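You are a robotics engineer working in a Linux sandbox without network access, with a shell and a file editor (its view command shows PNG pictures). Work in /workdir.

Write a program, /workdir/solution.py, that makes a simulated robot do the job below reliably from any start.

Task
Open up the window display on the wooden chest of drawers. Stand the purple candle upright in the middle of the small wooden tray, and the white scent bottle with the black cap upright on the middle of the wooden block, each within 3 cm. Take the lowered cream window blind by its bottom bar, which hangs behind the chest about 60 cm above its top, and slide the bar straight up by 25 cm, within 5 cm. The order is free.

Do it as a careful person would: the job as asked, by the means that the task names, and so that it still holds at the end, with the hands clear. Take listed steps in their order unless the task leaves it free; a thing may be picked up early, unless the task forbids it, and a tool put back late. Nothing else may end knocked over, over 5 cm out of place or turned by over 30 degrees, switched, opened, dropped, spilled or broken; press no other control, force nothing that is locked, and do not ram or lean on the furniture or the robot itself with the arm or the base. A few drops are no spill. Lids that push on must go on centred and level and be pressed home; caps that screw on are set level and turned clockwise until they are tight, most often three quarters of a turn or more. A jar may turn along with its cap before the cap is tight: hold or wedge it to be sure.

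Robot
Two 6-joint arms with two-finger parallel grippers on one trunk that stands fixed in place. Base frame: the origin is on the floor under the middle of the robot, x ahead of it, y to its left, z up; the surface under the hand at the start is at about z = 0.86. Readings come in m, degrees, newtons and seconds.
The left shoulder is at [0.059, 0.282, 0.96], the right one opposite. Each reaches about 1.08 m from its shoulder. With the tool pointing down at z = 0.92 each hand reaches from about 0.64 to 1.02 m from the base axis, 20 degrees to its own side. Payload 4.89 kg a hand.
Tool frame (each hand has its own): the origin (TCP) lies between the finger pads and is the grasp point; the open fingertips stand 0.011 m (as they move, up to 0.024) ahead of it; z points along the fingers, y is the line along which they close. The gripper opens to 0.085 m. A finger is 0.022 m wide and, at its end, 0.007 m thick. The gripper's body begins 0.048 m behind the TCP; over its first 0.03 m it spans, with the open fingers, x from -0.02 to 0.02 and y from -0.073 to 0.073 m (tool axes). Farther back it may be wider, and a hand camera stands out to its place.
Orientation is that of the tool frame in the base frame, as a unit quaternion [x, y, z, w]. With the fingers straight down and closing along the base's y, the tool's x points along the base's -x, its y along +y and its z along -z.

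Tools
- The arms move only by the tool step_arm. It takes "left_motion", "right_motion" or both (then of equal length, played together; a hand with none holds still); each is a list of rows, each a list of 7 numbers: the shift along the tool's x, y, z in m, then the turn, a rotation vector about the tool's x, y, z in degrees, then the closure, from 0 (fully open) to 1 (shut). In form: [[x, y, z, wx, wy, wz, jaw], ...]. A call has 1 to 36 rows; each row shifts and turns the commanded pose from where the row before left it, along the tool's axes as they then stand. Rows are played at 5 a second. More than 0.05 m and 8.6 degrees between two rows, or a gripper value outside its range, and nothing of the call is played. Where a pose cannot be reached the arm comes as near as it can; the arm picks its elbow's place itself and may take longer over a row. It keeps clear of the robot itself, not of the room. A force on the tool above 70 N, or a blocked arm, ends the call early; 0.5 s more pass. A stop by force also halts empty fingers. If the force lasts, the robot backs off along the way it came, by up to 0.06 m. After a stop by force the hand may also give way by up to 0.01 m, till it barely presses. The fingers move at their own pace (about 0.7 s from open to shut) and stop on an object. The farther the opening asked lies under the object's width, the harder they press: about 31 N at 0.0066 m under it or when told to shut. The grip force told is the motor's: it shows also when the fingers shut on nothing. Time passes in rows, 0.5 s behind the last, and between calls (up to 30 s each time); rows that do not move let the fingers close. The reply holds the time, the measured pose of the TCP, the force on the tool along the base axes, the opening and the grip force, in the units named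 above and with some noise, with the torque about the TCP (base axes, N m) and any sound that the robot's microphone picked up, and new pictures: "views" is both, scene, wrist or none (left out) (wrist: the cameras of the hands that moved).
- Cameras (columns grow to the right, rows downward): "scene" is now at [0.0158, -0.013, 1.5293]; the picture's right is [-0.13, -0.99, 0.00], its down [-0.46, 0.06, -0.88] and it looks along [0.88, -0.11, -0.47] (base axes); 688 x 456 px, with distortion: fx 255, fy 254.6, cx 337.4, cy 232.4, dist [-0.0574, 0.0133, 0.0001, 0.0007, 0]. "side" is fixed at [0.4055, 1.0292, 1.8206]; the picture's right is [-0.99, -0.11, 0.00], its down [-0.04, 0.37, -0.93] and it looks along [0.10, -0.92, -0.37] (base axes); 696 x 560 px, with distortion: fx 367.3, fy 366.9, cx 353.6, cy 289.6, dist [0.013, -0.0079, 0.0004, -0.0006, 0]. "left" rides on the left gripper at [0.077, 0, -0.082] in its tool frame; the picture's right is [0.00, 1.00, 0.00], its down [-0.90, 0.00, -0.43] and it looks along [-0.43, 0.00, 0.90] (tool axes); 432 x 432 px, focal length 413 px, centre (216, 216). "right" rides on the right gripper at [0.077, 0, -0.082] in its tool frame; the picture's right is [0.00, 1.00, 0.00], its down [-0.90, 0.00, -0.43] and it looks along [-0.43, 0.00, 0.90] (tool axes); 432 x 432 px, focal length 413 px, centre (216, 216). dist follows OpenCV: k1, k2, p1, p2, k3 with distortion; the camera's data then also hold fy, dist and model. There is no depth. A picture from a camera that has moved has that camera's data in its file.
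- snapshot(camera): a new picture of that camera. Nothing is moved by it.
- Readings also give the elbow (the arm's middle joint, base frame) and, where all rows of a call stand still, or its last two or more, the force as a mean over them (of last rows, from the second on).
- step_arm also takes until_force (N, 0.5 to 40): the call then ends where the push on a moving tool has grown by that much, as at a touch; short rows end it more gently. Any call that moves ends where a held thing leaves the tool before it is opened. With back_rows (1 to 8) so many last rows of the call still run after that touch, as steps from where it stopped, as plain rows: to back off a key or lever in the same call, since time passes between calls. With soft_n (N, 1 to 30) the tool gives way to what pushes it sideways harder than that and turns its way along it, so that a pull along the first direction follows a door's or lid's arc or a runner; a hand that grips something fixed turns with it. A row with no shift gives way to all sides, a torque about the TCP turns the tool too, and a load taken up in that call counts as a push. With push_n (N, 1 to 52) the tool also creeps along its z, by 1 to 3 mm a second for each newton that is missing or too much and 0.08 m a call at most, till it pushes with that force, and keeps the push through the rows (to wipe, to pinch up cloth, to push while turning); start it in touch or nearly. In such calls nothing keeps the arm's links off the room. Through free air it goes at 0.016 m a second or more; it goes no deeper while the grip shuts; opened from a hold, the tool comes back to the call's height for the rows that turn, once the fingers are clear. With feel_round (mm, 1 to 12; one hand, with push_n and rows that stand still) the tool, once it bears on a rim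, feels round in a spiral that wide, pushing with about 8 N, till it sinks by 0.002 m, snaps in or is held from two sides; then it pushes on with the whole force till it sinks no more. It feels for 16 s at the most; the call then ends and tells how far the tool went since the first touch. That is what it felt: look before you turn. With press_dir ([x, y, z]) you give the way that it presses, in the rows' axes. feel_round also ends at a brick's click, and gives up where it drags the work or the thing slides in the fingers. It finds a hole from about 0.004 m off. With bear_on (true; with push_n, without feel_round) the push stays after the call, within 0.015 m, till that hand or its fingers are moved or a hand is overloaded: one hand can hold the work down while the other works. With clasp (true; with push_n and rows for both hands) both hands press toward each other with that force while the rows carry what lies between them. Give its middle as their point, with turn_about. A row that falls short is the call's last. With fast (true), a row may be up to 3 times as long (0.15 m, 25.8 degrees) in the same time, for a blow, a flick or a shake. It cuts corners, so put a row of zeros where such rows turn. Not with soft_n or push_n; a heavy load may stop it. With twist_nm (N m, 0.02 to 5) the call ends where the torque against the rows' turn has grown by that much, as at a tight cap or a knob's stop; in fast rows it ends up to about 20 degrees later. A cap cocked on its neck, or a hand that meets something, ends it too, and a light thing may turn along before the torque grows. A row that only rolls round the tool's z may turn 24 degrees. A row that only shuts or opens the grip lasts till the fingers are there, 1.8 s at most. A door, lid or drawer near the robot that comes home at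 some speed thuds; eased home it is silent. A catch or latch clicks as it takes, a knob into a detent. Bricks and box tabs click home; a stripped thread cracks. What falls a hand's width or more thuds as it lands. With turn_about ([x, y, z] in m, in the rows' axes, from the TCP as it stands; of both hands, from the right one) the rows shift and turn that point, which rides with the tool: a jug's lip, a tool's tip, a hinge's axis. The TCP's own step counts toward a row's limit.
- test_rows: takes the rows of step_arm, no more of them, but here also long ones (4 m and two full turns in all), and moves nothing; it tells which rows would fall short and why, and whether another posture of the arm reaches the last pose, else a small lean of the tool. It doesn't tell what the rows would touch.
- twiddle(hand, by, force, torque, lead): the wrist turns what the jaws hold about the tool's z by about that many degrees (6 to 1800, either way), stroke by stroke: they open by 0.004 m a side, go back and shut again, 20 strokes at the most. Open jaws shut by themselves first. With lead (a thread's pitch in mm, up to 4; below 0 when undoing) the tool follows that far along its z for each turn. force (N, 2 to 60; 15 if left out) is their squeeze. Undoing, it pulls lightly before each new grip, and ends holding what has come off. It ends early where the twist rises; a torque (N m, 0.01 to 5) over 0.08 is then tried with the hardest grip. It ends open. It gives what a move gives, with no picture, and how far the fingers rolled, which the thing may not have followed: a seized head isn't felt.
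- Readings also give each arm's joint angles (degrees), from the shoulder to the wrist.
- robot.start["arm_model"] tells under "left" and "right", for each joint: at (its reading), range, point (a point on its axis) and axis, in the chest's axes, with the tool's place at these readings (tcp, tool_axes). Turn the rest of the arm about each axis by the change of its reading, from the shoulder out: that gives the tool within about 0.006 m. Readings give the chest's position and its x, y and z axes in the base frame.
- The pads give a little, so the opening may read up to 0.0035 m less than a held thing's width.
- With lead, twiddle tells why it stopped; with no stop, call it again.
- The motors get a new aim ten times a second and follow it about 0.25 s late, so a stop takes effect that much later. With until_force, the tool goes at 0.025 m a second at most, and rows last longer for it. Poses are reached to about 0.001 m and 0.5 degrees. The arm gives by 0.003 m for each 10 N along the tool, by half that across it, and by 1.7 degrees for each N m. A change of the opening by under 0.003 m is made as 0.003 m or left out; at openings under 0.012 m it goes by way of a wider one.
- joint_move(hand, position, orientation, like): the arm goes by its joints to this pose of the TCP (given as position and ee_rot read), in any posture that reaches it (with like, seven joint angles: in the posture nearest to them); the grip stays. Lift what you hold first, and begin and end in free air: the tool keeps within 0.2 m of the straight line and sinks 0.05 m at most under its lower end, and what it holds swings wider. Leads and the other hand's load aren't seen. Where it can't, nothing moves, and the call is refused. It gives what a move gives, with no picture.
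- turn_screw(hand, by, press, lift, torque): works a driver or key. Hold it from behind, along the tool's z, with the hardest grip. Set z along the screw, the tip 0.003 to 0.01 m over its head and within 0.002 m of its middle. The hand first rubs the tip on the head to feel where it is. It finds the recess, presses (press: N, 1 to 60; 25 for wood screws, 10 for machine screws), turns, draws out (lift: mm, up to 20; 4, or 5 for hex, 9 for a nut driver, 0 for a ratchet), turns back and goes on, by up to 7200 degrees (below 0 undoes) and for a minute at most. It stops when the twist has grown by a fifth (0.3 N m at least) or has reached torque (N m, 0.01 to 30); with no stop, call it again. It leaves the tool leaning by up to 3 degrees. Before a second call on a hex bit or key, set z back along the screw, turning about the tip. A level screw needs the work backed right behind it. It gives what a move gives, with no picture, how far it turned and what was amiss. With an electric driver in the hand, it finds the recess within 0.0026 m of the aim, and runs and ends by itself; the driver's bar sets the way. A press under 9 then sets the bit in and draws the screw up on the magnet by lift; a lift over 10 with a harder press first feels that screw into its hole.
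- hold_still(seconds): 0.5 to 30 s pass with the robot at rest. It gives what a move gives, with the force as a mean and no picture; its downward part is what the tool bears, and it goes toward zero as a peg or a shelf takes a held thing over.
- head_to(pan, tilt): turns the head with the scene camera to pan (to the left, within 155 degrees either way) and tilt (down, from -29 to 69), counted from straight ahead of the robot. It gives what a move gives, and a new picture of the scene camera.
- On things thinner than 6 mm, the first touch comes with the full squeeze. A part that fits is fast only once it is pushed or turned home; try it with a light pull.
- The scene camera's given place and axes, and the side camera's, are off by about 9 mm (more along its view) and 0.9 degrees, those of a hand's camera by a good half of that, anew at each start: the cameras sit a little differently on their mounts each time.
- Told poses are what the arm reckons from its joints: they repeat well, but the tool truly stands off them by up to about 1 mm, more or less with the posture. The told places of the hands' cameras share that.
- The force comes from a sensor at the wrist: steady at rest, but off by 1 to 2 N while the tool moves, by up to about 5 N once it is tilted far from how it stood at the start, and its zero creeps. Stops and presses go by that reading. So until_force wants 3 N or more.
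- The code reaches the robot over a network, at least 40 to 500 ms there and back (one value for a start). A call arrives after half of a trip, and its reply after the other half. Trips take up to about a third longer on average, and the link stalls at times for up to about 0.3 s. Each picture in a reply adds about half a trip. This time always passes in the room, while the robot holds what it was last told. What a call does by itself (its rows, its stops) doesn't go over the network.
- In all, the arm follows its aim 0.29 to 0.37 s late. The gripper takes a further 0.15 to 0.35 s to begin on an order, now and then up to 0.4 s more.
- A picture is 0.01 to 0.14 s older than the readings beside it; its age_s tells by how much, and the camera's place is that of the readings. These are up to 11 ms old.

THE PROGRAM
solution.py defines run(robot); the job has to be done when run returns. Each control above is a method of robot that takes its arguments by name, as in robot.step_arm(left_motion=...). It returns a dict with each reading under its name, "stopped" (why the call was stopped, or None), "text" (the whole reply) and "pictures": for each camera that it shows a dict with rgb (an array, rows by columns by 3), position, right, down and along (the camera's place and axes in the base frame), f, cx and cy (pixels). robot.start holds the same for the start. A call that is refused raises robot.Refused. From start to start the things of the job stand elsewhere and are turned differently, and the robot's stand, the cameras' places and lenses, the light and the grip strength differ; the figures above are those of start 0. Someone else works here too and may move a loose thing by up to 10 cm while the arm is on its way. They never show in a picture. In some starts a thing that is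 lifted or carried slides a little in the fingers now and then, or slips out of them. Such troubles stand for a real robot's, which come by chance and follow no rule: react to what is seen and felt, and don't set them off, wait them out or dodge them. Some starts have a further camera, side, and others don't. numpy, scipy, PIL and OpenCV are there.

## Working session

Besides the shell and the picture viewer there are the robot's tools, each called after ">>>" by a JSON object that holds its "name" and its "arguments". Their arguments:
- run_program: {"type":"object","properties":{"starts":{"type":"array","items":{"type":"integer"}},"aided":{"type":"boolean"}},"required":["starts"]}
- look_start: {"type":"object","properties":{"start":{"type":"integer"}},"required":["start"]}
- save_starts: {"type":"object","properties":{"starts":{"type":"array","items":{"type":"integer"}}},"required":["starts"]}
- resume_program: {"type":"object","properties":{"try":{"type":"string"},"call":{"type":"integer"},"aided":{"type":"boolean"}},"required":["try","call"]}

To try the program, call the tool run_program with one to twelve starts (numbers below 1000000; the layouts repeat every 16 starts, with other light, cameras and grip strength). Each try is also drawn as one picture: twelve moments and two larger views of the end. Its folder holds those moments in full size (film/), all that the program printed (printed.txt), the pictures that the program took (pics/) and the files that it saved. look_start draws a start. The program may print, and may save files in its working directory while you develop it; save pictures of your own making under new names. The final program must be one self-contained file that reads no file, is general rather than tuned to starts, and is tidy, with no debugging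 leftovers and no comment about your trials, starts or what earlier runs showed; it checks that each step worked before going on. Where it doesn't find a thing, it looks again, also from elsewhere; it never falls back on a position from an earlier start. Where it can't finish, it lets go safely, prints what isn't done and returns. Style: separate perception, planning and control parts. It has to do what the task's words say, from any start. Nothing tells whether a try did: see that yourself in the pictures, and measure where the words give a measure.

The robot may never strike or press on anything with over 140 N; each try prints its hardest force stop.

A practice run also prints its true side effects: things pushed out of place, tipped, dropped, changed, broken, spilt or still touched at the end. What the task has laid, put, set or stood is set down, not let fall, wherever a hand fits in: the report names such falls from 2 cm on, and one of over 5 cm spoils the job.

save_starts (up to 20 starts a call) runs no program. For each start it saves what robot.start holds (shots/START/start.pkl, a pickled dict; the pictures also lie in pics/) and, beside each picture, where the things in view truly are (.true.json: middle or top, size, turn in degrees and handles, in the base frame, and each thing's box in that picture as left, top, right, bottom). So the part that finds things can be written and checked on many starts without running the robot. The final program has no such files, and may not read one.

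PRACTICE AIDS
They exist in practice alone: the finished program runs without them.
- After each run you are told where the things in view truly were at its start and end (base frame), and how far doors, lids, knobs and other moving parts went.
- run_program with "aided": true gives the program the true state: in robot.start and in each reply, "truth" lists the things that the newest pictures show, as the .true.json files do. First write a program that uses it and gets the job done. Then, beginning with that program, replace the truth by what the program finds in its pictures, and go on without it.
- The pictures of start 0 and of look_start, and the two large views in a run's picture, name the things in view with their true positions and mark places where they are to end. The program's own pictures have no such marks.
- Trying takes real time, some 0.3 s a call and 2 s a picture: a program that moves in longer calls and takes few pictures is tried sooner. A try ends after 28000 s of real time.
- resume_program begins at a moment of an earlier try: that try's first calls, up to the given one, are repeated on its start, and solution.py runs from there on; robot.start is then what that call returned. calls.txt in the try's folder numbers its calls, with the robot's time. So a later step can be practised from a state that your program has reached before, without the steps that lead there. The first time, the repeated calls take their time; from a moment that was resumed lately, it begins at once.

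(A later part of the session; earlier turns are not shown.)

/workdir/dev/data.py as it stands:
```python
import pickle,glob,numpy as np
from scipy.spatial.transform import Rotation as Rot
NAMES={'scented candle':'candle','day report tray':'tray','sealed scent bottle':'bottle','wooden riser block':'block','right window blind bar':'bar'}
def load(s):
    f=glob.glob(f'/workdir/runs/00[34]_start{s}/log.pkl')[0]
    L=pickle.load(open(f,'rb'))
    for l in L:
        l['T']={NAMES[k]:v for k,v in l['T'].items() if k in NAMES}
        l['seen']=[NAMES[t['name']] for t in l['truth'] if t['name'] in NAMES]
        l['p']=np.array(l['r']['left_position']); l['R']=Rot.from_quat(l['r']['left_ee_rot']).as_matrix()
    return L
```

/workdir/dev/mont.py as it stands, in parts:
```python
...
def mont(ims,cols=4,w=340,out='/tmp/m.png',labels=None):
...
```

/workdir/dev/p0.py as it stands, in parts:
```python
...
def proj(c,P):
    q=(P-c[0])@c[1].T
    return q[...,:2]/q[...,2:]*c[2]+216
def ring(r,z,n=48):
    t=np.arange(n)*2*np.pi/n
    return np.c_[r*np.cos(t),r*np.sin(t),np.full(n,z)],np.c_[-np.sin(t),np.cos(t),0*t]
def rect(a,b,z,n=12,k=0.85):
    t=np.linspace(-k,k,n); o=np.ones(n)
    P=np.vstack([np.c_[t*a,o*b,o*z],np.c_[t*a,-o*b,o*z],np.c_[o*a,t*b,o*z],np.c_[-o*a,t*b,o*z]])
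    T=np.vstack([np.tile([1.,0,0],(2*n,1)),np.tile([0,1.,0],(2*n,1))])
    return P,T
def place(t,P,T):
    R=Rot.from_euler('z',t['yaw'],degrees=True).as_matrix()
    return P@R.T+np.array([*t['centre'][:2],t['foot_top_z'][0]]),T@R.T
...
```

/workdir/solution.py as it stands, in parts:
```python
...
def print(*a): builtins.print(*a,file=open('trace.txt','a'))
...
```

```bash
cd /workdir; python3 - <<'E'
import sys; sys.path.insert(0,'/workdir/dev')
from data import *
for s in (0,3):
    for l in load(s)[:16]:
        if l['cam']=='left':
            p=l['pic']; print(s,l['tag'],((l['R'].T@(p['position']-l['p']))*1000).round(1),(l['R'].T@p['along']).round(3),(l['R'].T@p['right']).round(3))
E
sed -n 1,12p runs/003_start0/calls.txt | cut -c1-200
```

```text
0 over [ 75.7  -0.1 -80.5] [-0.428  0.     0.904] [0.001 1.    0.   ]
0 barF [ 77.8  -0.4 -80.2] [-0.432 -0.001  0.902] [-0.002  1.     0.   ]
0 barF [ 78.6  -0.2 -80.3] [-0.433 -0.001  0.901] [-0.001  1.    -0.   ]
0 barN [ 78.2   0.  -80.4] [-0.431 -0.     0.902] [-0.002  1.    -0.001]
0 barN [ 78.3  -1.  -80.5] [-0.431  0.005  0.902] [ 0.004  1.    -0.004]
0 barG [ 76.8  -1.4 -79.9] [-0.43   0.002  0.903] [-0.001  1.    -0.002]
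0 barG [ 76.1  -0.9 -80.2] [-0.429  0.002  0.903] [-0.     1.    -0.002]
0 barHeld [ 76.8  -1.2 -80.5] [-0.431  0.001  0.902] [-0.002  1.    -0.002]
0 barUp [ 77.7   0.1 -80.4] [-0.431 -0.001  0.903] [-0.003  1.     0.   ]
0 over [ 75.2  -0.1 -80.1] [-0.43   0.001  0.903] [-0.001  1.    -0.001]
0 target [ 75.9   1.  -80.2] [-0.433 -0.003  0.902] [-0.007  1.     0.   ]
0 hover [ 75.    1.1 -80.3] [-0.426 -0.003  0.905] [-0.001  1.     0.003]
0 close [ 75.9   0.2 -79.4] [-0.431  0.001  0.903] [-0.001  1.    -0.001]
0 around [ 76.    0.4 -80.4] [-0.431  0.001  0.902] [-0.001  1.    -0.001]
0 held [ 75.9   0.4 -80.3] [-0.43   0.001  0.903] [ 0.001  1.    -0.   ]
3 over [ 77.5  -0.6 -80.8] [-0.428 -0.001  0.904] [-0.002  1.     0.   ]
3 barF [ 78.   -0.9 -81.4] [-0.43  -0.002  0.903] [-0.001  1.     0.001]
3 barF [ 78.1  -0.9 -81.8] [-0.431 -0.001  0.902] [-0.     1.     0.001]
3 barN [ 78.3  -1.  -81.6] [-0.428  0.001  0.904] [-0.     1.    -0.001]
3 barN [ 78.2  -0.8 -81.9] [-0.431 -0.     0.902] [0. 1. 0.]
3 barG [ 76.3  -1.3 -81. ] [-0.433  0.     0.901] [-0.  1. -0.]
3 barG [ 76.   -0.9 -82.2] [-0.431  0.001  0.902] [-0.     1.    -0.002]
3 barUp [ 78.   -0.9 -81.6] [-0.427 -0.     0.904] [0.    1.    0.001]
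3 over [ 77.7  -0.6 -80.5] [-0.43   0.     0.903] [-0.     1.    -0.001]
3 target [ 77.1  -0.7 -80.5] [-0.431 -0.001  0.902] [-0.001  1.     0.001]
3 hover [ 77.3  -1.  -80.3] [-0.43   0.002  0.903] [-0.001  1.    -0.002]
3 close [ 77.3  -0.6 -80.3] [-0.432 -0.002  0.902] [-0.003  1.     0.   ]
3 held [ 77.3  -0.7 -80.5] [-0.429  0.     0.903] [-0.002  1.    -0.001]
3 lifted [ 77.5  -0.7 -80.4] [-0.43  -0.002  0.903] [-0.002  1.     0.001]
3 above [ 77.3  -0.7 -80.7] [-0.43  -0.001  0.903] [-0.001  1.     0.001]
1 2.1 s step_arm
2 2.4 s snapshot
3 6.0 s step_arm
4 6.4 s snapshot
5 8.3 s step_arm
6 8.7 s snapshot
7 10.8 s step_arm
8 11.2 s snapshot
9 13.0 s step_arm
10 13.3 s snapshot
11 16.9 s step_arm
12 18.2 s step_arm
```

```bash
cd /workdir; python3 - <<'E'
import sys; sys.path.insert(0,'/workdir/dev')
from data import *; from mont import mont; from p0 import *
CAL=pickle.load(open('dev/cal.pkl','rb'))
def side(P,T,sign=1):
    N=np.cross(T,[0,0,1.]); N*=np.sign((N*P).sum(1))[:,None]*sign; return P,N
def top(P,T): return P,np.tile([0,0,1.],(len(P),1))
parts={'captop':('bottle',top(*ring(.007,.13,8))),'capside':('bottle',side(*ring(.0135,.119,16))),'collar':('bottle',side(*ring(.013,.098,16))),
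'shoulder':('bottle',top(*rect(.022,.022,.088,4))),'bwall':('bottle',side(*rect(.0275,.0275,.05,4,.6))),
'wax':('candle',top(*ring(.015,.073,12))),'rim':('candle',top(*ring(.0365,.085,24))),'cwall':('candle',side(*ring(.038,.05,24))),
'ktop':('block',top(*rect(.045,.04,.09,4))),'kside':('block',side(*rect(.065,.06,.045,4))),
'tfloor':('tray',top(*rect(.06,.045,.004,4))),'twall':('tray',side(*rect(.095,.065,.014,6),-1)),'trim':('tray',top(*rect(.098,.068,.025,6))),'table':('candle',top(*ring(.07,0,12)))}
out={k:[] for k in parts}; ims=[]
for s in range(16):
    L=load(s); ref=None
    for l in L:
        if l['cam']!='left' or l['tag'] not in('over','target','hover','close','placed'): continue
        g=np.log(cv2.GaussianBlur(l['pic']['rgb'].astype(np.float32),(0,0),0.8)+8); F=np.dstack([g[...,0]-g[...,1],g[...,2]-g[...,1],g[...,1]])
        if ref is None: ref=np.median(F[80:280,60:380].reshape(-1,3),0)
        w=(abs(F[...,0]-ref[0])<.06)&(abs(F[...,1]-ref[1])<.08); F-=[ref[0],ref[1],np.median(F[...,2][w])]
        c=cam(l['pic'],CAL[s])
        for k,(n,(P,N)) in parts.items():
            if n in l['seen'] and l['T'][n]['tilt']==0:
                Q,M=place(l['T'][n],P,N); u=proj(c,Q); d=c[0]-Q; d/=np.linalg.norm(d,axis=1)[:,None]
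                ok=(u>3).all(1)&(u<428).all(1)&~((u[:,1]>270)&((u[:,0]<100)|(u[:,0]>332)))&((d*M).sum(1)>0.2)
                ui=u[ok].round().astype(int); out[k].append(F[ui[:,1],ui[:,0]])
for k,v in out.items():
    v=np.vstack(v); q=np.percentile(v,[5,25,50,75,95],axis=0).round(2); print(f'{k:9s}',len(v),'a',q[:,0],'b',q[:,1],'L',q[:,2])
S=[l for s in (1,2,3,7,8,12) for l in load(s) if l['tag']=='above' and l['cam']=='scene']
mont([l['pic']['rgb'][170:456,60:346,::-1] for l in S],6,270)
E
```

```text
captop    840 a [-0.23 -0.21 -0.2  -0.2  -0.17] b [0.26 0.29 0.3  0.31 0.33] L [-1.12 -0.72 -0.52 -0.39 -0.29]
capside   464 a [-0.13 -0.1  -0.08 -0.05 -0.01] b [-0.01  0.08  0.11  0.14  0.18] L [-1.43 -1.29 -1.14 -1.   -0.74]
collar    457 a [-0.02  0.    0.03  0.05  0.07] b [-0.4  -0.3  -0.23 -0.16 -0.08] L [-0.61 -0.43 -0.35 -0.27 -0.13]
shoulder  1718 a [-0.22 -0.19 -0.17 -0.15 -0.13] b [0.15 0.19 0.22 0.24 0.3 ] L [-0.66  0.04  0.2   0.34  0.44]
bwall     352 a [-0.13 -0.07 -0.04 -0.01  0.01] b [-0.04  0.    0.03  0.06  0.21] L [-0.29 -0.18 -0.12 -0.02  0.09]
wax       1468 a [-0.22 -0.19 -0.18 -0.17 -0.15] b [0.18 0.2  0.22 0.23 0.25] L [0.13 0.25 0.33 0.41 0.51]
rim       2919 a [-0.18 -0.14 -0.01  0.03  0.06] b [0.29 0.35 0.42 0.52 0.67] L [-0.79 -0.62 -0.46  0.1   0.37]
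cwall     520 a [-0.1   0.06  0.08  0.09  0.1 ] b [0.04 0.11 0.19 0.27 0.38] L [-0.86 -0.67 -0.55 -0.38 -0.  ]
ktop      1592 a [-0.14  0.03  0.05  0.06  0.11] b [-0.17 -0.09 -0.05 -0.02  0.18] L [-0.41 -0.1   0.04  0.1   0.22]
kside     502 a [0.19 0.23 0.24 0.26 0.28] b [-0.66 -0.61 -0.54 -0.46 -0.31] L [-0.9  -0.78 -0.69 -0.62 -0.5 ]
tfloor    2029 a [-0.15 -0.04 -0.02 -0.01  0.  ] b [-0.01  0.02  0.04  0.06  0.21] L [-0.13  0.08  0.13  0.19  0.32]
twall     1254 a [0.02 0.07 0.1  0.12 0.15] b [-0.26 -0.22 -0.16 -0.11 -0.02] L [-0.97 -0.74 -0.62 -0.45 -0.22]
trim      2794 a [-0.04 -0.02 -0.    0.02  0.06] b [-0.1  -0.05 -0.01  0.01  0.05] L [-0.3  -0.09  0.02  0.1   0.21]
table     1548 a [-0.17 -0.03 -0.01  0.02  0.07] b [-0.1  -0.03  0.01  0.07  0.3 ] L [-0.67 -0.26 -0.06  0.05  0.27]
```

View /tmp/m.png

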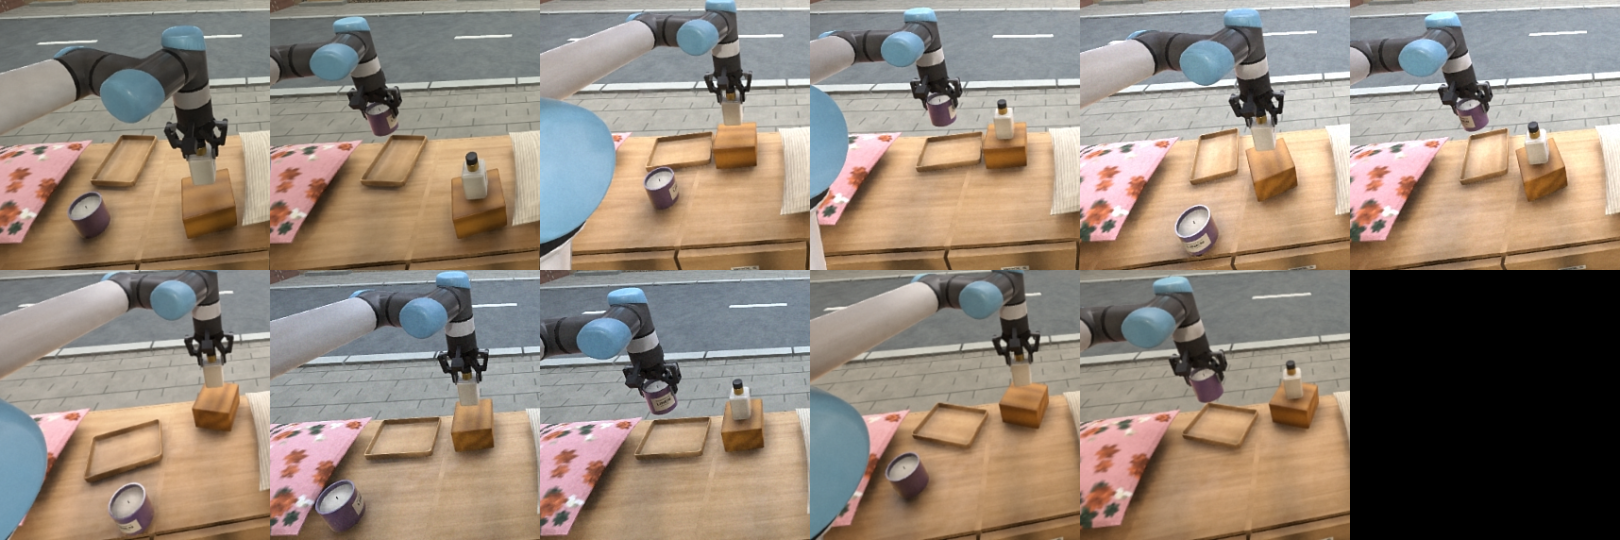

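```bash
cd /workdir; for s in 1 3 6 7 8 9 10 11 12 13 14 15; do echo -n "$s: "; grep "changed by as much" runs/004_start$s/trace.txt | awk '{printf "%s ", $5}'; echo; done
python3 - <<'E'
import sys; sys.path.insert(0,'/workdir/dev')
from data import *; from p0 import *
CAL=pickle.load(open('dev/cal.pkl','rb'))
rows=[]
for s in (2,7,12,15):
    r=[]
    for l in load(s):
        if l['tag'] in('barF','barN'):
            h=l['T']['bar']['handles'][0]; c=cam(l['pic'],CAL[s])
            Y,Z=np.meshgrid(h[1]+np.arange(.1,-.1,-.0005),h[2]+np.arange(.05,-.04,-.0005))
            u=proj(c,np.dstack([0*Y+h[0]+0.024,Y,Z])).astype(np.float32)
            im=cv2.remap(l['pic']['rgb'][...,::-1].copy(),u[...,0],u[...,1],cv2.INTER_CUBIC)
            im[::20,:8]=(0,0,255); im[100,:20]=(0,255,0); im[:10,200]=(0,255,0)
            r.append(im)
    rows.append(np.hstack(r))
cv2.imwrite('/tmp/m.png',np.vstack(rows))
E
```

```text
1: 1.0406] 0.9244] 
3: 1.0406] 0.9248] 
6: 1.0398] 0.9238] 
7: 1.0405] 
8: 1.0401] 0.9241] 
9: 1.041] 0.9239] 
10: 1.0491] 
11: 1.045] 0.933] 
12: 1.0404] 0.9257] 
13: 1.0402] 0.9239] 
14: 0.9254] 
15: 
```

View /tmp/m.png

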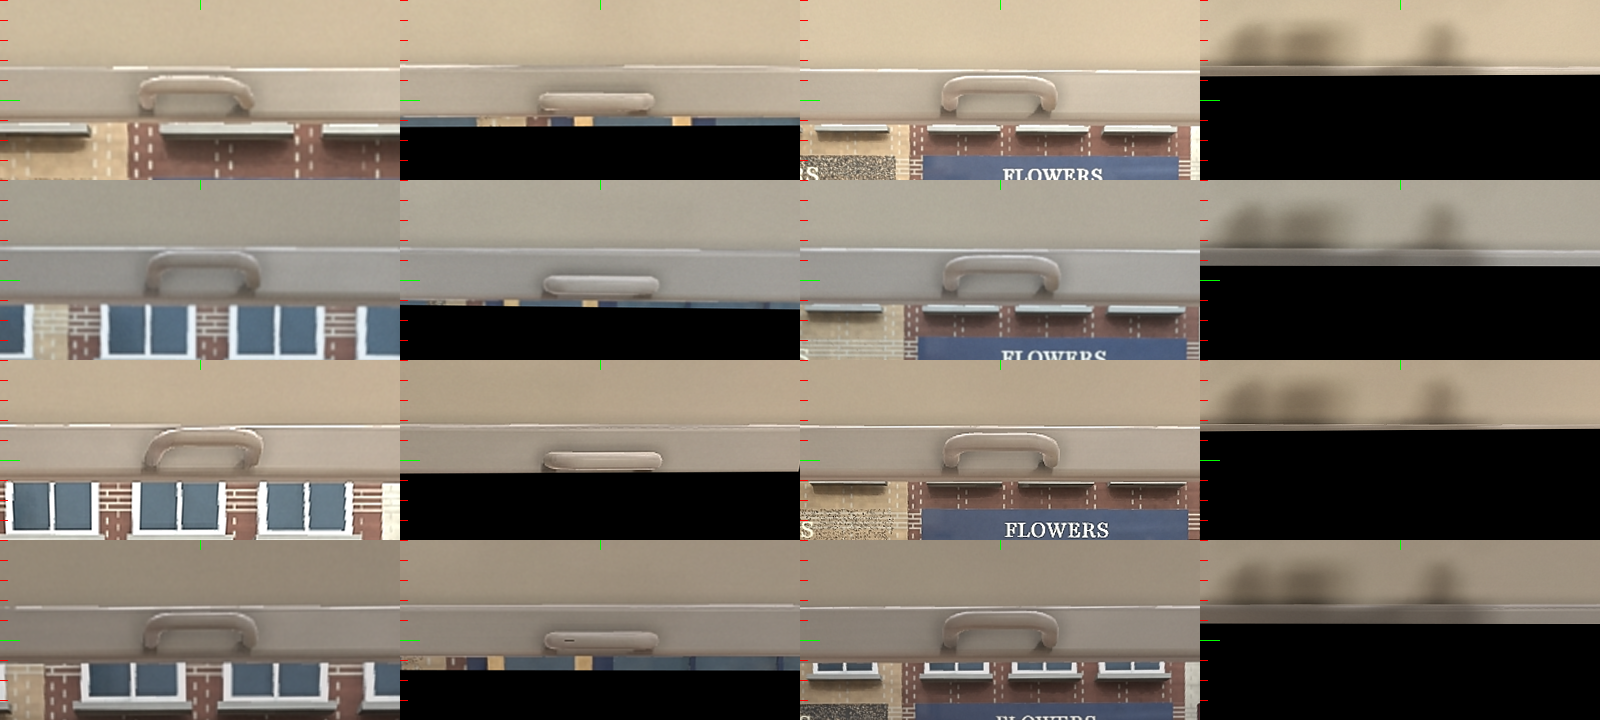

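```bash
mkdir -p /workdir/dev/src; cd /workdir; cat > dev/src/00_head.py <<'E'
"""Opens up the window display: raises the blind, stands the scent bottle on
the wooden block and the candle in the tray.

Perception fits models of the things to the hand and head cameras' pictures,
planning picks grasps and ways on a height map of the chest, and control moves
the left arm. Lengths are in metres and in the base frame unless said otherwise.
"""
from dataclasses import dataclass

import cv2
import numpy as np
from scipy.spatial.transform import Rotation

TOP_Z = 0.86            # the chest's top
BAR_ABOVE_TOP = 0.60    # about where the lowered bar hangs
BLIND_RISE = 0.25
AREA = ((0.20, 0.86), (-0.22, 0.64))    # x and y ranges searched for the things

UP = np.array([0.0, 0.0, 1.0])
TOOL_DOWN = np.diag([-1.0, 1.0, -1.0])
CAMERA_IN_TOOL = np.array([0.077, 0.0, -0.081])
MAX_OPENING = 0.085


def turn(axis, degrees):
    """Rotation matrix (or one for each angle) about 'x', 'y' or 'z'."""
    vectors = np.multiply.outer(np.radians(degrees), np.eye(3)["xyz".index(axis)])
    return Rotation.from_rotvec(vectors).as_matrix()


def unit(v):
    return v / np.linalg.norm(v, axis=-1, keepdims=True)


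def ramp(x, zero, one):
    """Goes from 0 at x = zero to 1 at x = one, and stays between them."""
    return np.clip((x - zero) / (one - zero), 0.0, 1.0)


def box_corners(xs, ys, zs):
    return np.array([[x, y, z] for x in xs for y in ys for z in zs])


@dataclass
class Pose:
    pos: np.ndarray
    rot: np.ndarray

    def apply(self, points):
        return np.asarray(points) @ self.rot.T + self.pos

    def shifted(self, by):
        return Pose(self.pos + by, self.rot)

    def inverse(self):
        return Pose(-self.pos @ self.rot, self.rot.T)

    def __matmul__(self, other):
        return Pose(self.apply(other.pos), self.rot @ other.rot)

    @property
    def tilt(self):
        """Degrees between the own z axis and the vertical."""
        return np.degrees(np.arccos(np.clip(self.rot[2, 2], -1.0, 1.0)))


E
cat > dev/src/10_shapes.py <<'E'
# ---------------------------------------------------------------------------
# Models of the things
# ---------------------------------------------------------------------------

COLOURS = ("black", "white", "pale", "gold", "purple", "orange", "amber", "shade", "wood")
SHARP, ROUNDED, HOLLOW = range(3)


def circle(radius, n=20):
    """Points on a circle and their outward normals."""
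    angles = np.arange(n) * 2 * np.pi / n
    normals = np.c_[np.cos(angles), np.sin(angles), np.zeros(n)]
    return radius * normals, normals


def rectangle(half_x, half_y, n=6, span=0.8):
    """Points on the sides of a rectangle and their outward normals."""
    normals = np.repeat(circle(1.0, 4)[1].round(), n, axis=0)
    along = np.tile(np.linspace(-span, span, n), 4)[:, None] * np.cross(UP, normals)
    return (normals + along) * [half_x, half_y, 0.0], normals


class Shape:
    """A thing's edges, coloured spots and solid parts, about the middle of its foot.

    A sharp edge shows when either face beside it is turned to the camera, a
    rounded one when just one is, and a hollow one when both are.
    """

    def __init__(self, name, height, width, symmetry):
        self.name, self.height, self.width = name, height, width
        self.symmetry = symmetry    # least turn, in degrees, after which it looks the same
        self.edges = np.zeros((0, 13))
        self.spots = np.zeros((0, 7))
        self.solids = []

    def add_edges(self, points, tangents, face_a, face_b, kind):
        columns = np.broadcast_arrays(points, tangents, face_a, face_b)
        self.edges = np.vstack([self.edges, np.c_[np.hstack(columns), np.full(len(points), kind)]])

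    def add_rim(self, outline, z, level_face, side=1.0, kind=SHARP):
        points, normals = outline
        self.add_edges(points + z * UP, np.cross(UP, normals), level_face, side * normals, kind)

    def add_posts(self, outline, heights, spread, kind):
        """Upright edges whose two faces lie `spread` degrees beside the normal."""
        points, normals = outline
        for z in heights:
            self.add_edges(points + z * UP, UP, normals @ turn("z", spread),
                           normals @ turn("z", -spread), kind)

    def add_spots(self, colour, outline, heights, facing=None, side=1.0):
        points, normals = outline
        normals = side * normals if facing is None else np.broadcast_to(facing, points.shape)
        for z in heights:
            rows = np.c_[points + z * UP, normals, np.full(len(points), COLOURS.index(colour))]
            self.spots = np.vstack([self.spots, rows])

    def add_solid(self, points, foot, top):
        self.solids.append(np.vstack([points + foot * UP, points + top * UP]))

    def middle(self, pose):
        return pose.apply(UP * self.height / 2)


def corners(half_x, half_y):
    points = box_corners((-half_x, half_x), (-half_y, half_y), (0.0,))
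    return points, unit(np.sign(points))


def make_candle():
    shape = Shape("candle", height=0.085, width=0.076, symmetry=0)
    wall = circle(0.038)
    shape.add_rim(wall, 0.085, UP)
    shape.add_rim(circle(0.035), 0.085, UP, side=-1.0)
    shape.add_rim(circle(0.0345), 0.073, UP, side=-1.0, kind=HOLLOW)
    shape.add_rim(wall, 0.0, -UP)
    shape.add_posts(wall, (0.015, 0.035, 0.055, 0.075), 9.0, ROUNDED)
    for radius in (0.01, 0.022):
        shape.add_spots("white", circle(radius, 8), (0.073,), UP)
    shape.add_spots("purple", circle(0.0365, 14), (0.085,), UP)
    shape.add_spots("purple", circle(0.038, 12), (0.012, 0.042, 0.075))
    shape.add_spots("purple", circle(0.025, 8), (0.0,), -UP)
    shape.add_solid(wall[0], 0.0, 0.085)
    return shape


def make_bottle():
    shape = Shape("bottle", height=0.13, width=0.055, symmetry=90)
    body, cap = rectangle(0.027, 0.027, 5, 0.7), circle(0.0135, 14)
    shape.add_rim(body, 0.086, UP)
    shape.add_rim(body, 0.002, -UP)
    shape.add_posts(corners(0.0255, 0.0255), np.linspace(0.01, 0.078, 6), 45.0, ROUNDED)
    shape.add_rim(cap, 0.1295, UP)
    shape.add_posts(cap, (0.098, 0.112, 0.124), 180 / 14, ROUNDED)
    shape.add_spots("white", rectangle(0.022, 0.022, 4, 0.85), (0.088,), UP)
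    shape.add_spots("pale", rectangle(0.0275, 0.0275, 2, 0.6), (0.015, 0.045, 0.072))
    shape.add_spots("pale", rectangle(0.018, 0.018, 2), (0.0,), -UP)
    shape.add_spots("black", circle(0.008, 6), (0.13,), UP)
    shape.add_spots("black", circle(0.0135, 8), (0.114, 0.124))
    shape.add_spots("gold", circle(0.013, 8), (0.1,))
    shape.add_solid(corners(0.0275, 0.0275)[0], 0.0, 0.088)
    shape.add_solid(cap[0], 0.088, 0.13)
    return shape


def make_block():
    shape = Shape("block", height=0.09, width=0.12, symmetry=180)
    shape.add_rim(rectangle(0.064, 0.059, 8, 0.85), 0.09, UP)
    shape.add_rim(rectangle(0.065, 0.06, 8, 0.85), 0.0, -UP)
    shape.add_posts(corners(0.064, 0.059), (0.015, 0.035, 0.055, 0.075), 45.0, ROUNDED)
    shape.add_spots("orange", rectangle(0.052, 0.047, 4), (0.09,), UP)
    shape.add_spots("amber", rectangle(0.065, 0.06, 3, 0.7), (0.025, 0.065))
    shape.add_solid(corners(0.065, 0.06)[0], 0.0, 0.09)
    return shape


def make_tray():
    shape = Shape("tray", height=0.025, width=0.14, symmetry=180)
    shape.add_rim(rectangle(0.1, 0.07, 8), 0.024, UP)
    shape.add_rim(rectangle(0.096, 0.066, 8), 0.023, UP, side=-1.0)
    shape.add_spots("shade", rectangle(0.095, 0.065, 6), (0.016,), side=-1.0)
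    shape.add_spots("wood", rectangle(0.07, 0.045, 3), (0.004,), UP)
    shape.add_solid(corners(0.1, 0.07)[0], 0.0, 0.025)
    return shape


CANDLE, BOTTLE, BLOCK, TRAY = make_candle(), make_bottle(), make_block(), make_tray()
STAND_OF = {BOTTLE: BLOCK, CANDLE: TRAY}
SEAT_HEIGHT = {BLOCK: 0.09, TRAY: 0.004}

# The blind's bar, from the middle of its bow handle's rod.
BAR_FRONT, BAR_BACK, BAR_TOP, BAR_BOTTOM = 0.024, 0.038, 0.0155, -0.009
HANDLE_LENGTH, HANDLE_THICKNESS = 0.057, 0.008


def finger_solids(opening):
    """Corners of the fingers and their knuckles in the tool frame."""
    half, tip = opening / 2, 0.024 - 0.013 * (opening / MAX_OPENING) ** 3
    return [box_corners((-0.013, 0.013), (side * (half - 0.001), side * (half + width)), zs)
            for side in (-1, 1)
            for width, zs in ((0.009, (tip + 0.001, -0.03)), (0.026, (tip - 0.015, -0.05)))]


E
cat > dev/src/20_perception.py <<'E'
# ---------------------------------------------------------------------------
# Perception
# ---------------------------------------------------------------------------

DIRECTIONS = 12     # edge directions told apart


def log_colour(rgb, blur=0.8):
    """Per pixel: log of red over green, of blue over green, and of green."""
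    logs = np.log(cv2.GaussianBlur(rgb.astype(np.float32), (0, 0), blur) + 8.0)
    return logs[..., 0] - logs[..., 1], logs[..., 2] - logs[..., 1], logs[..., 1]


class View:
    """A picture, the camera that took it, and the pixels that the hand hides."""

    def __init__(self, picture, correction=None):
        self.rgb = picture["rgb"]
        axes = np.array([picture["right"], picture["down"], picture["along"]]).T
        self.camera = Pose(np.array(picture["position"]), Rotation.from_matrix(axes).as_matrix())
        if correction is not None:
            self.camera = self.camera @ correction
        self.focal = np.array([picture["f"], picture.get("fy", picture["f"])])
        self.centre = np.array([picture["cx"], picture["cy"]])
        self.distortion = picture.get("dist")
        self.clear = np.ones(self.rgb.shape[:2], np.uint8)
        self.wood = None
        self._maps = {}

    def project(self, points):
        local = (points - self.camera.pos) @ self.camera.rot
        xy = np.clip(local[..., :2] / np.maximum(local[..., 2:], 1e-3), -3.0, 3.0)
        if self.distortion is not None:
            r2 = (xy * xy).sum(-1, keepdims=True)
            xy = xy * (1 + self.distortion[0] * r2 + self.distortion[1] * r2 * r2)
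        return xy * self.focal + self.centre

    def hide(self, solids):
        for points in solids:
            hull = cv2.convexHull(self.project(points).round().astype(np.int32))
            cv2.fillConvexPoly(self.clear, hull, 0)
            cv2.polylines(self.clear, [hull], True, 0, 5)

    def shows(self, pixels):
        rows, columns = self.clear.shape
        u, v = pixels[..., 0], pixels[..., 1]
        inside = (u >= 1) & (u < columns - 2) & (v >= 1) & (v < rows - 2)
        return inside & (self.clear[(v * inside).astype(int), (u * inside).astype(int)] > 0)

    def sample(self, image, points):
        """The image's values at a 2-d grid of points, nan where they don't show."""
        pixels = self.project(points).astype(np.float32)
        values = cv2.remap(image, pixels[..., 0], pixels[..., 1], cv2.INTER_LINEAR)
        values[~self.shows(pixels)] = np.nan
        return values

    def wood_colour(self):
        """The colour of the chest's top, to which all other colours are referred."""
        xs, ys = np.meshgrid(np.arange(*AREA[0], 0.005), np.arange(*AREA[1], 0.005))
        points = np.dstack([xs, ys, np.full_like(xs, TOP_Z)])
        red, blue, _ = (self.sample(c, points) for c in log_colour(self.rgb))
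        brown = red - blue > np.nanpercentile(red - blue, 55)
        return np.median(red[brown]), np.median(blue[brown])

    def colours(self):
        """How well each pixel matches each of COLOURS, from 0 to 1."""
        red, blue, light = log_colour(self.rgb)
        red, blue = red - self.wood[0], blue - self.wood[1]
        wood = ramp(abs(red), 0.14, 0.08) * ramp(abs(blue), 0.17, 0.1)
        light = light - np.median(light[wood > 0.5] if (wood > 0.5).mean() > 0.02 else light)
        grey = ramp(blue - red, 0.12, 0.28) * ramp(blue + red, 0.26, 0.14)
        maps = {
            "black": ramp(light, -0.1, -0.35) * ramp(blue - red, 0.0, 0.12) * ramp(red, 0.03, -0.03),
            "white": grey * ramp(light, -0.45, -0.1),
            "pale": ramp(blue - red, 0.0, 0.18) * ramp(blue + red, 0.26, 0.14) * ramp(light, -0.8, -0.4),
            "gold": ramp(blue, 0.0, -0.15) * ramp(red, 0.2, 0.1),
            "purple": ramp(blue + red, 0.08, 0.25) * ramp(blue, 0.05, 0.2) * ramp(red, 0.22, 0.14),
            "orange": ramp(red - blue, -0.04, 0.1) * ramp(blue + red, 0.2, 0.1),
            "amber": ramp(red - blue, 0.15, 0.45),
            "shade": ramp(red - blue, 0.0, 0.15) * ramp(light, -0.1, -0.4),
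            "wood": wood,
        }
        return np.array([maps[name] for name in COLOURS], np.float32)

    def edges(self):
        """For each direction, how clearly an edge runs that way, from 0 to 1."""
        red, blue, _ = log_colour(self.rgb, 1.2)
        gradients = [[weight * cv2.Sobel(channel, cv2.CV_32F, dx, 1 - dx) / 8 for dx in (1, 0)]
                     for channel, weight in ((log_colour(self.rgb)[2], 1.0), (red, 2.5), (blue, 2.0))]
        strengths = []
        for angle in np.arange(DIRECTIONS) * np.pi / DIRECTIONS:
            across = np.sqrt(sum((gy * np.cos(angle) - gx * np.sin(angle)) ** 2 for gx, gy in gradients))
            strengths.append(across / (across + 0.04))
        strengths = np.array(strengths, np.float32)
        return np.maximum(strengths - 0.7 * np.roll(strengths, DIRECTIONS // 2, axis=0), 0.0)

    def maps(self, slack):
        """Edge and colour maps that forgive a miss of about `slack` pixels."""
        if slack not in self._maps:
            if slack == 0:
                self._maps[0] = self.edges(), self.colours()
            else:
                edges, colours = self.maps(0)
                kernel = cv2.getStructuringElement(cv2.MORPH_ELLIPSE, (slack + 1, slack + 1))
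                self._maps[slack] = (
                    np.array([cv2.GaussianBlur(cv2.dilate(m, kernel), (0, 0), slack / 2) for m in edges]),
                    np.array([cv2.GaussianBlur(m, (0, 0), slack / 3) for m in colours]))
        return self._maps[slack]


def look_up(maps, layer, pixels):
    """Bilinear values of maps[layer] at the pixels."""
    _, rows, columns = maps.shape
    u, v = np.clip(pixels[..., 0], 0, columns - 1.001), np.clip(pixels[..., 1], 0, rows - 1.001)
    iu, iv = u.astype(int), v.astype(int)
    du, dv = u - iu, v - iv
    at, flat = (layer * rows + iv) * columns + iu, maps.ravel()
    return ((flat[at] * (1 - du) + flat[at + 1] * du) * (1 - dv)
            + (flat[at + columns] * (1 - du) + flat[at + columns + 1] * du) * dv)


def match_in_view(shape, view, positions, rotations, slack):
    """For many poses: how well the shape matches, and which part of it is in view."""
    distance = np.linalg.norm(positions.mean(0) - view.camera.pos)
    pixels_off = slack * view.focal[0] / distance
    edge_maps, colour_maps = view.maps(0 if pixels_off < 1.4 else 2 ** round(np.log2(min(pixels_off, 32))))
    eye = np.einsum("nji,nj->ni", rotations, view.camera.pos - positions)
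    back = rotations.transpose(0, 2, 1)

    def pixels_of(points):
        return view.project(points @ back + positions[:, None])

    def facing(points, normals):
        return (eye @ normals.T - (points * normals).sum(1)) / np.linalg.norm(eye, axis=1)[:, None]

    points, tangents, face_a, face_b, kind = np.split(shape.edges, (3, 6, 9, 12), axis=1)
    front_a, front_b = facing(points, face_a) > 0, facing(points, face_b) > 0
    due = np.choose(kind[:, 0].astype(int), [front_a | front_b, front_a ^ front_b, front_a & front_b])
    pixels = pixels_of(points)
    run = pixels_of(points + 1e-3 * tangents) - pixels
    direction = np.round(np.arctan2(run[..., 1], run[..., 0]) * DIRECTIONS / np.pi).astype(int)
    seen = due & view.shows(pixels)
    edge_match = (look_up(edge_maps, direction % DIRECTIONS, pixels) * seen).sum(1) / (seen.sum(1) + 2)
    in_view = seen.sum(1) / (due.sum(1) + 1e-9)

    points, normals, colour = np.split(shape.spots, (3, 6), axis=1)
    colour = colour[:, 0].astype(int)
    pixels = pixels_of(points)
    weight = ramp(facing(points, normals), 0.05, 0.5) * view.shows(pixels)
    member = (colour[:, None] == np.unique(colour)).astype(float)
    hits, totals = (look_up(colour_maps, colour, pixels) * weight) @ member, weight @ member
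    counts = np.minimum(totals / 3, 1.0)
    colour_match = (hits / (totals + 1e-9) * counts).sum(1) / np.maximum(counts.sum(1), 1.0)
    return np.sqrt(edge_match * colour_match), in_view


def match(shape, views, positions, rotations, slack):
    """Mean match over the views; a pose that is mostly out of sight loses."""
    scores = []
    for i in range(0, len(positions), 1500):
        parts = [match_in_view(shape, view, positions[i:i + 1500], rotations[i:i + 1500], slack)
                 for view in views]
        scores.append(sum(fit * part for fit, part in parts)
                      / np.maximum(sum(part for _, part in parts), 0.7))
    return np.concatenate(scores)


@dataclass
class Sighting:
    pose: Pose
    score: float


def refine(shape, views, pose, shift, spin, rounds=14):
    """Improves a pose by trying ever smaller changes of it.

    shift (m) and spin (degrees) give the first changes' size along and about x, y and z.
    """
    random = np.random.default_rng(0)
    spread = np.r_[shift, np.radians(spin)]
    middle, rot = shape.middle(pose), pose.rot
    for _ in range(rounds):
        changes = random.standard_normal((90, 6)) * spread
        changes = np.vstack([changes, -changes])
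        rotations = Rotation.from_rotvec(changes[:, 3:]).as_matrix() @ rot
        positions = middle + changes[:, :3] - rotations[:, :, 2] * shape.height / 2
        scores = match(shape, views, positions, rotations, slack=0.7 * spread[:3].max())
        best = changes[np.argsort(-scores)[:18]]
        middle = middle + best[:, :3].mean(0)
        rot = Rotation.from_rotvec(best[:, 3:].mean(0)).as_matrix() @ rot
        spread = 0.35 * spread + 0.65 * best.std(0)
    pose = Pose(middle - rot[:, 2] * shape.height / 2, rot)
    return Sighting(pose, match(shape, views, pose.pos[None], rot[None], slack=0.001)[0])


def search(shape, views, rotations, foot_z, area=AREA, step=0.012, keep=4):
    """The best few places for the shape, turned in any of the given ways, within an area."""
    xs, ys = np.meshgrid(np.arange(*area[0], step), np.arange(*area[1], step))
    places = np.c_[xs.ravel(), ys.ravel(), np.full(xs.size, foot_z)]
    places = places[np.any([view.shows(view.project(places)) for view in views], axis=0)]
    if not len(places):
        return []
    rots = np.tile(rotations, (len(places), 1, 1))
    positions = np.repeat(places, len(rotations), axis=0)
    positions[:, :2] -= rots[:, :2, 2] * shape.height / 2
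    scores = match(shape, views, positions, rots, slack=0.6 * step)
    found = []
    for _ in range(keep):
        best = np.argmax(scores)
        found.append(refine(shape, views, Pose(positions[best], rots[best]),
                            (step / 2, step / 2, 0.0), (0.0, 0.0, 8.0), rounds=9))
        scores[(np.linalg.norm(positions - positions[best], axis=1) < 0.025)
               & (rots[:, :, 0] @ rots[best, :, 0] > 0.9) & (rots[:, :, 2] @ rots[best, :, 2] > 0.9)] = -1.0
    return found


def standing(shape):
    return turn("z", np.arange(0.0, max(shape.symmetry, 1), 12.0))


def lying():
    return turn("z", np.arange(0.0, 360.0, 20.0)) @ turn("y", 90.0)


def best_of(sightings):
    return max(sightings, key=lambda sighting: sighting.score, default=None)


def camera_correction(view, tool):
    """Where the hand camera truly sits, relative to its told place.

    Taken from the open fingertips, which stand dark against the plain blind.
    Returns None when they don't show as expected.
    """
    grey = cv2.resize(view.rgb.astype(np.float32).mean(2), None, fx=4, fy=4)
    rows, columns = grey.shape
    backdrop = np.median(grey[3 * rows // 4:, 2 * columns // 5:3 * columns // 5])
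    _, _, boxes, _ = cv2.connectedComponentsWithStats((grey < 0.7 * backdrop).astype(np.uint8))
    tips = []
    for side in (-1, 1):
        fingers = [box for box in boxes[1:] if box[1] + box[3] == rows and box[1] > rows / 2
                   and np.sign(box[0] + box[2] / 2 - columns / 2) == side]
        if not fingers:
            return None
        left, top, width, _, _ = max(fingers, key=lambda box: box[4])
        tips.append([left + width * (side < 0), top])
    tips = np.array(tips) / 4 - 0.5
    # The points of each fingertip that bound its outline inward and toward the camera.
    inner = view.camera.inverse().apply(tool.apply([[-0.007, y, 0.01] for y in (-0.0427, 0.0427)]))
    outer = view.camera.inverse().apply(tool.apply([[0.0083, y, 0.01] for y in (-0.046, 0.046)]))

    def as_pose(x):
        return Pose(x[:3], turn("z", np.degrees(x[3])))

    def misfit(x):
        a, b = as_pose(x).inverse().apply(inner), as_pose(x).inverse().apply(outer)
        return (np.c_[a[:, 0] / a[:, 2], b[:, 1] / b[:, 2]] * view.focal + view.centre - tips).ravel()

    solution = least_squares(misfit, np.zeros(4), x_scale=0.01).x
    plausible = np.abs(solution[:3]).max() < 0.035 and abs(solution[3]) < np.radians(3.0)
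    return as_pose(solution) if plausible else None


def bar_profile(view):
    """Upward slopes of sight, and how clearly a long level edge lies at each."""
    slopes = np.arange(1.0, -0.6, -0.002)
    sideways, upward = np.meshgrid(np.linspace(-0.4, 0.4, 160), slopes)
    points = view.camera.pos + np.dstack([np.ones_like(upward), sideways, upward])
    rows = np.ma.masked_invalid([view.sample(c, points) for c in log_colour(view.rgb)])
    shown = rows[0].count(axis=1) > 60
    change = np.ma.median(rows[:, 2:] - rows[:, :-2], axis=2).filled(0.0) / 2
    strength = np.r_[0.0, np.linalg.norm(change * [[2.0], [2.0], [1.0]], axis=0), 0.0] * shown
    return slopes[::-1], strength[::-1]


def find_bar(views):
    """The middle of the blind's handle, or None.

    The bar is the highest pair of long level edges, under the plain cloth; the
    views from different heights give its distance.
    """
    xs, zs = np.meshgrid(np.arange(0.5, 1.0, 0.001), np.arange(1.25, 1.9, 0.0005))
    total = np.zeros_like(xs)
    for view in views:
        slopes, strength = bar_profile(view)
        strength = cv2.GaussianBlur(strength[:, None], (1, 0), 0, sigmaY=1.2)[:, 0]
        strength = strength / (strength + 0.012)
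        anything_above = np.maximum.accumulate(strength[::-1])[::-1]

        def slope(dx, dz):
            return (zs + dz - view.camera.pos[2]) / np.maximum(xs + dx - view.camera.pos[0], 0.01)

        top = np.maximum(slope(BAR_FRONT, BAR_TOP), slope(BAR_BACK, BAR_TOP))
        bottom = np.minimum(slope(BAR_FRONT, BAR_BOTTOM), slope(BAR_BACK, BAR_BOTTOM))
        total += (np.interp(slope(BAR_FRONT, BAR_TOP), slopes, strength) + np.interp(bottom, slopes, strength)
                  - 1.5 * np.interp(top + 0.02, slopes, anything_above)) / len(views)
    best = np.unravel_index(np.argmax(total), total.shape)
    if total[best] < 0.5:
        return None
    y = find_handle(views, xs[best], zs[best])
    return None if y is None else np.array([xs[best], y, zs[best]])


def find_handle(views, x, z):
    """Where along the bar its otherwise even face is broken by the handle."""
    step = 0.001
    ys = np.arange(*AREA[1], step)
    grid_y, grid_z = np.meshgrid(ys, z + np.arange(BAR_BOTTOM + 0.003, BAR_TOP - 0.003, step))
    points = np.dstack([np.full_like(grid_y, x + BAR_FRONT), grid_y, grid_z])
    unevenness = []
    for view in views:
        face = np.ma.masked_invalid(view.sample(log_colour(view.rgb)[2], points))
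        change = face[2:] - face[:-2]
        change -= np.ma.median(change, axis=1)[:, None]
        unevenness.append(np.minimum(abs(change), 0.05).mean(0))
    unevenness = np.ma.array(unevenness).mean(0)
    if not unevenness.count():
        return None
    level = np.ma.median(unevenness)
    length = round(HANDLE_LENGTH / step)
    response = np.convolve(unevenness.filled(level), np.ones(length) / length, "same")
    best = np.argmax(response)
    return ys[best] if response[best] > max(1.6 * level, level + 0.006) else None


E
sed -i 's/^from scipy.spatial.transform import Rotation/from scipy.optimize import least_squares\nfrom scipy.spatial.transform import Rotation/' dev/src/00_head.py
cat > dev/build.py <<'E'
import glob,sys
src=''.join(open(f).read() for f in sorted(glob.glob('/workdir/dev/src/*.py'))).rstrip()+'\n'
open('/workdir/dev/sol.py','w').write(src)
if len(sys.argv)>1:
    if sys.argv[1]!='final': src+=open('/workdir/dev/'+sys.argv[1]+'.py').read()
    open('/workdir/solution.py','w').write(src)
E
python3 dev/build.py; cat > dev/ev1.py <<'E'
import sys,time; sys.path.insert(0,'/workdir/dev')
from data import *; from sol import *
SH={'candle':CANDLE,'bottle':BOTTLE,'block':BLOCK,'tray':TRAY}
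def mk(l,corr,wood):
    tool=Pose(l['p'],l['R']); pic=dict(l['pic'])
    v=View(pic,corr); v.wood=wood; v.hide([tool.apply(s) for s in finger_solids(l['r']['left_width'])]); return v
def prep(s):
    L=load(s); l=[l for l in L if l['tag']=='barF'][1]
    tool=Pose(l['pic']['position']-l['R']@CAMERA_IN_TOOL,l['R'])
    corr=camera_correction(View(l['pic']),tool)
    wood=mk([l for l in L if l['tag']=='over'][1],corr,None).wood_colour()
    return L,corr,wood
def err(f,t,sh):
    yaw=np.degrees(np.arctan2(f.pose.rot[1,0],f.pose.rot[0,0])); dy=(yaw-t['yaw']+sh.symmetry/2)%sh.symmetry-sh.symmetry/2 if sh.symmetry else 0
    return ((sh.middle(f.pose)-t['centre'])*1000).round().astype(int).tolist(),round(dy),round(float(f.score),2)
if __name__=='__main__':
  for s in range(16):
    L,corr,wood=prep(s); t0=time.time()
    h=find_bar([mk(l,corr,wood) for l in L if l['tag']=='barF']); h2=find_bar([mk(l,corr,wood) for l in L if l['tag'] in('barF','barN')][:3])
    H=L[0]['T']['bar']['handles'][0]
    out=f'{s} bar {None if h is None else ((h-H)*1000).round()} {None if h2 is None else ((h2-H)*1000).round()} wood {np.round(wood,2)}'
    l=[l for l in L if l['tag']=='over'][1]; v=mk(l,corr,wood)
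    for n,sh in SH.items():
        F=search(sh,[v],standing(sh),TOP_Z); f=best_of(F)
        o=[x.score for x in F if np.linalg.norm(x.pose.pos-f.pose.pos)>0.03]
        out+=f' | {n} {err(f,l["T"][n],sh)} {max(o,default=0):.2f}'
    print(out,round(time.time()-t0),flush=True)
E
python3 dev/ev1.py
```

```text
0 bar [ 0. -2. -1.] [-1. -2. -1.] wood [ 0.24 -0.26] | candle ([-3, -3, 0], 0, 0.65) 0.30 | bottle ([-3, -3, 0], 1, 0.62) 0.36 | block ([-3, -4, 0], 1, 0.56) 0.33 | tray ([-7, -5, 0], 0, 0.65) 0.42 2
1 bar [0. 2. 4.] [3. 1. 4.] wood [ 0.22 -0.28] | candle ([1, 1, 0], 0, 0.72) 0.28 | bottle ([1, 1, 0], -3, 0.67) 0.38 | block ([2, -1, 0], 0, 0.7) 0.54 | tray ([0, 1, 0], 0, 0.72) 0.55 2
2 bar [0. 1. 4.] [5. 1. 4.] wood [ 0.25 -0.32] | candle ([1, -1, 0], 0, 0.64) 0.28 | bottle ([4, 0, 0], -1, 0.65) 0.36 | block ([5, 0, 0], 1, 0.71) 0.48 | tray ([3, 2, 0], 1, 0.7) 0.53 2
3 bar [-2.  0.  4.] [3. 0. 4.] wood [ 0.21 -0.29] | candle ([3, 0, 0], 0, 0.73) 0.32 | bottle ([4, 0, 0], 2, 0.62) 0.38 | block ([4, -1, 0], 0, 0.65) 0.35 | tray ([5, 0, 0], 0, 0.68) 0.44 2
4 bar [-1. -1.  0.] [-2. -1.  0.] wood [ 0.26 -0.3 ] | candle ([-3, -2, 0], 0, 0.69) 0.30 | bottle ([-2, -3, 0], -1, 0.67) 0.38 | block ([-3, -2, 0], 0, 0.69) 0.00 | tray ([-4, -2, 0], 0, 0.71) 0.52 2
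5 bar [ 5.  0. -1.] [ 5.  1. -1.] wood [ 0.24 -0.29] | candle ([-6, -5, 0], 0, 0.69) 0.29 | bottle ([-6, -3, 0], 4, 0.6) 0.35 | block ([-10, -3, 0], 0, 0.67) 0.00 | tray ([-10, -8, 0], 0, 0.76) 0.53 2
6 bar [ 1. -2.  4.] [ 4. -2.  4.] wood [ 0.31 -0.33] | candle ([2, -2, 0], 0, 0.68) 0.30 | bottle ([2, -3, 0], -2, 0.59) 0.35 | block ([3, -3, 0], -1, 0.64) 0.00 | tray ([1, -4, 0], 0, 0.74) 0.48 2
7 bar [ 1. -1.  3.] [ 3. -1.  3.] wood [ 0.19 -0.24] | candle ([2, 0, 0], 0, 0.77) 0.32 | bottle ([4, -1, 0], -1, 0.63) 0.39 | block ([4, 1, 0], 1, 0.67) 0.00 | tray ([1, 0, 0], 0, 0.73) 0.50 2
8 bar [ 2. -2. -2.] [ 2. -2. -2.] wood [ 0.19 -0.24] | candle ([-3, -4, 0], 0, 0.72) 0.33 | bottle ([-5, -4, 0], -2, 0.69) 0.37 | block ([-7, -6, 0], -1, 0.7) 0.00 | tray ([-7, -8, 0], -1, 0.76) 0.56 2
9 bar [58. -2. 27.] [ 2. -1.  1.] wood [ 0.26 -0.3 ] | candle ([-1, 0, 0], 0, 0.74) 0.31 | bottle ([-1, 0, 0], -1, 0.73) 0.33 | block ([0, -1, 0], -1, 0.67) 0.00 | tray ([-3, -1, 0], 0, 0.75) 0.51 2
10 bar [62. -3. 25.] [-1.  0.  0.] wood [ 0.23 -0.29] | candle ([-2, 0, 0], 0, 0.73) 0.29 | bottle ([-4, -2, 0], 1, 0.63) 0.34 | block ([-5, -2, 0], -1, 0.68) 0.00 | tray ([-6, -2, 0], 0, 0.74) 0.55 2
11 bar [0. 1. 2.] [0. 1. 2.] wood [ 0.23 -0.27] | candle ([1, 2, 0], 0, 0.75) 0.33 | bottle ([1, 0, 0], 0, 0.65) 0.39 | block ([1, 0, 0], 0, 0.63) 0.44 | tray ([-2, 1, 0], 0, 0.73) 0.48 2
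12 bar [ 2. -4.  2.] [ 3. -2.  2.] wood [ 0.25 -0.31] | candle ([-2, -1, 0], 0, 0.71) 0.33 | bottle ([-2, -2, 0], 2, 0.6) 0.36 | block ([-1, -3, 0], 1, 0.7) 0.00 | tray ([-3, -2, 0], 0, 0.77) 0.53 2
13 bar [1. 3. 3.] [0. 2. 2.] wood [ 0.26 -0.37] | candle ([0, 3, 0], 0, 0.7) 0.29 | bottle ([1, 3, 0], 1, 0.64) 0.40 | block ([-1, 3, 0], 0, 0.63) 0.00 | tray ([-1, 4, 0], 0, 0.73) 0.52 2
14 bar [-3. -1.  2.] [ 2. -1.  3.] wood [ 0.25 -0.29] | candle ([2, -1, 0], 0, 0.73) 0.29 | bottle ([3, -1, 0], -2, 0.62) 0.36 | block ([3, -3, 0], -1, 0.65) 0.38 | tray ([1, -2, 0], -1, 0.72) 0.54 2
15 bar [-1.  2.  3.] [3. 1. 3.] wood [ 0.25 -0.28] | candle ([-1, 2, 0], 0, 0.69) 0.30 | bottle ([3, 1, 0], 0, 0.63) 0.35 | block ([3, 2, 0], 0, 0.65) 0.00 | tray ([1, 3, 0], -1, 0.75) 0.57 2
```

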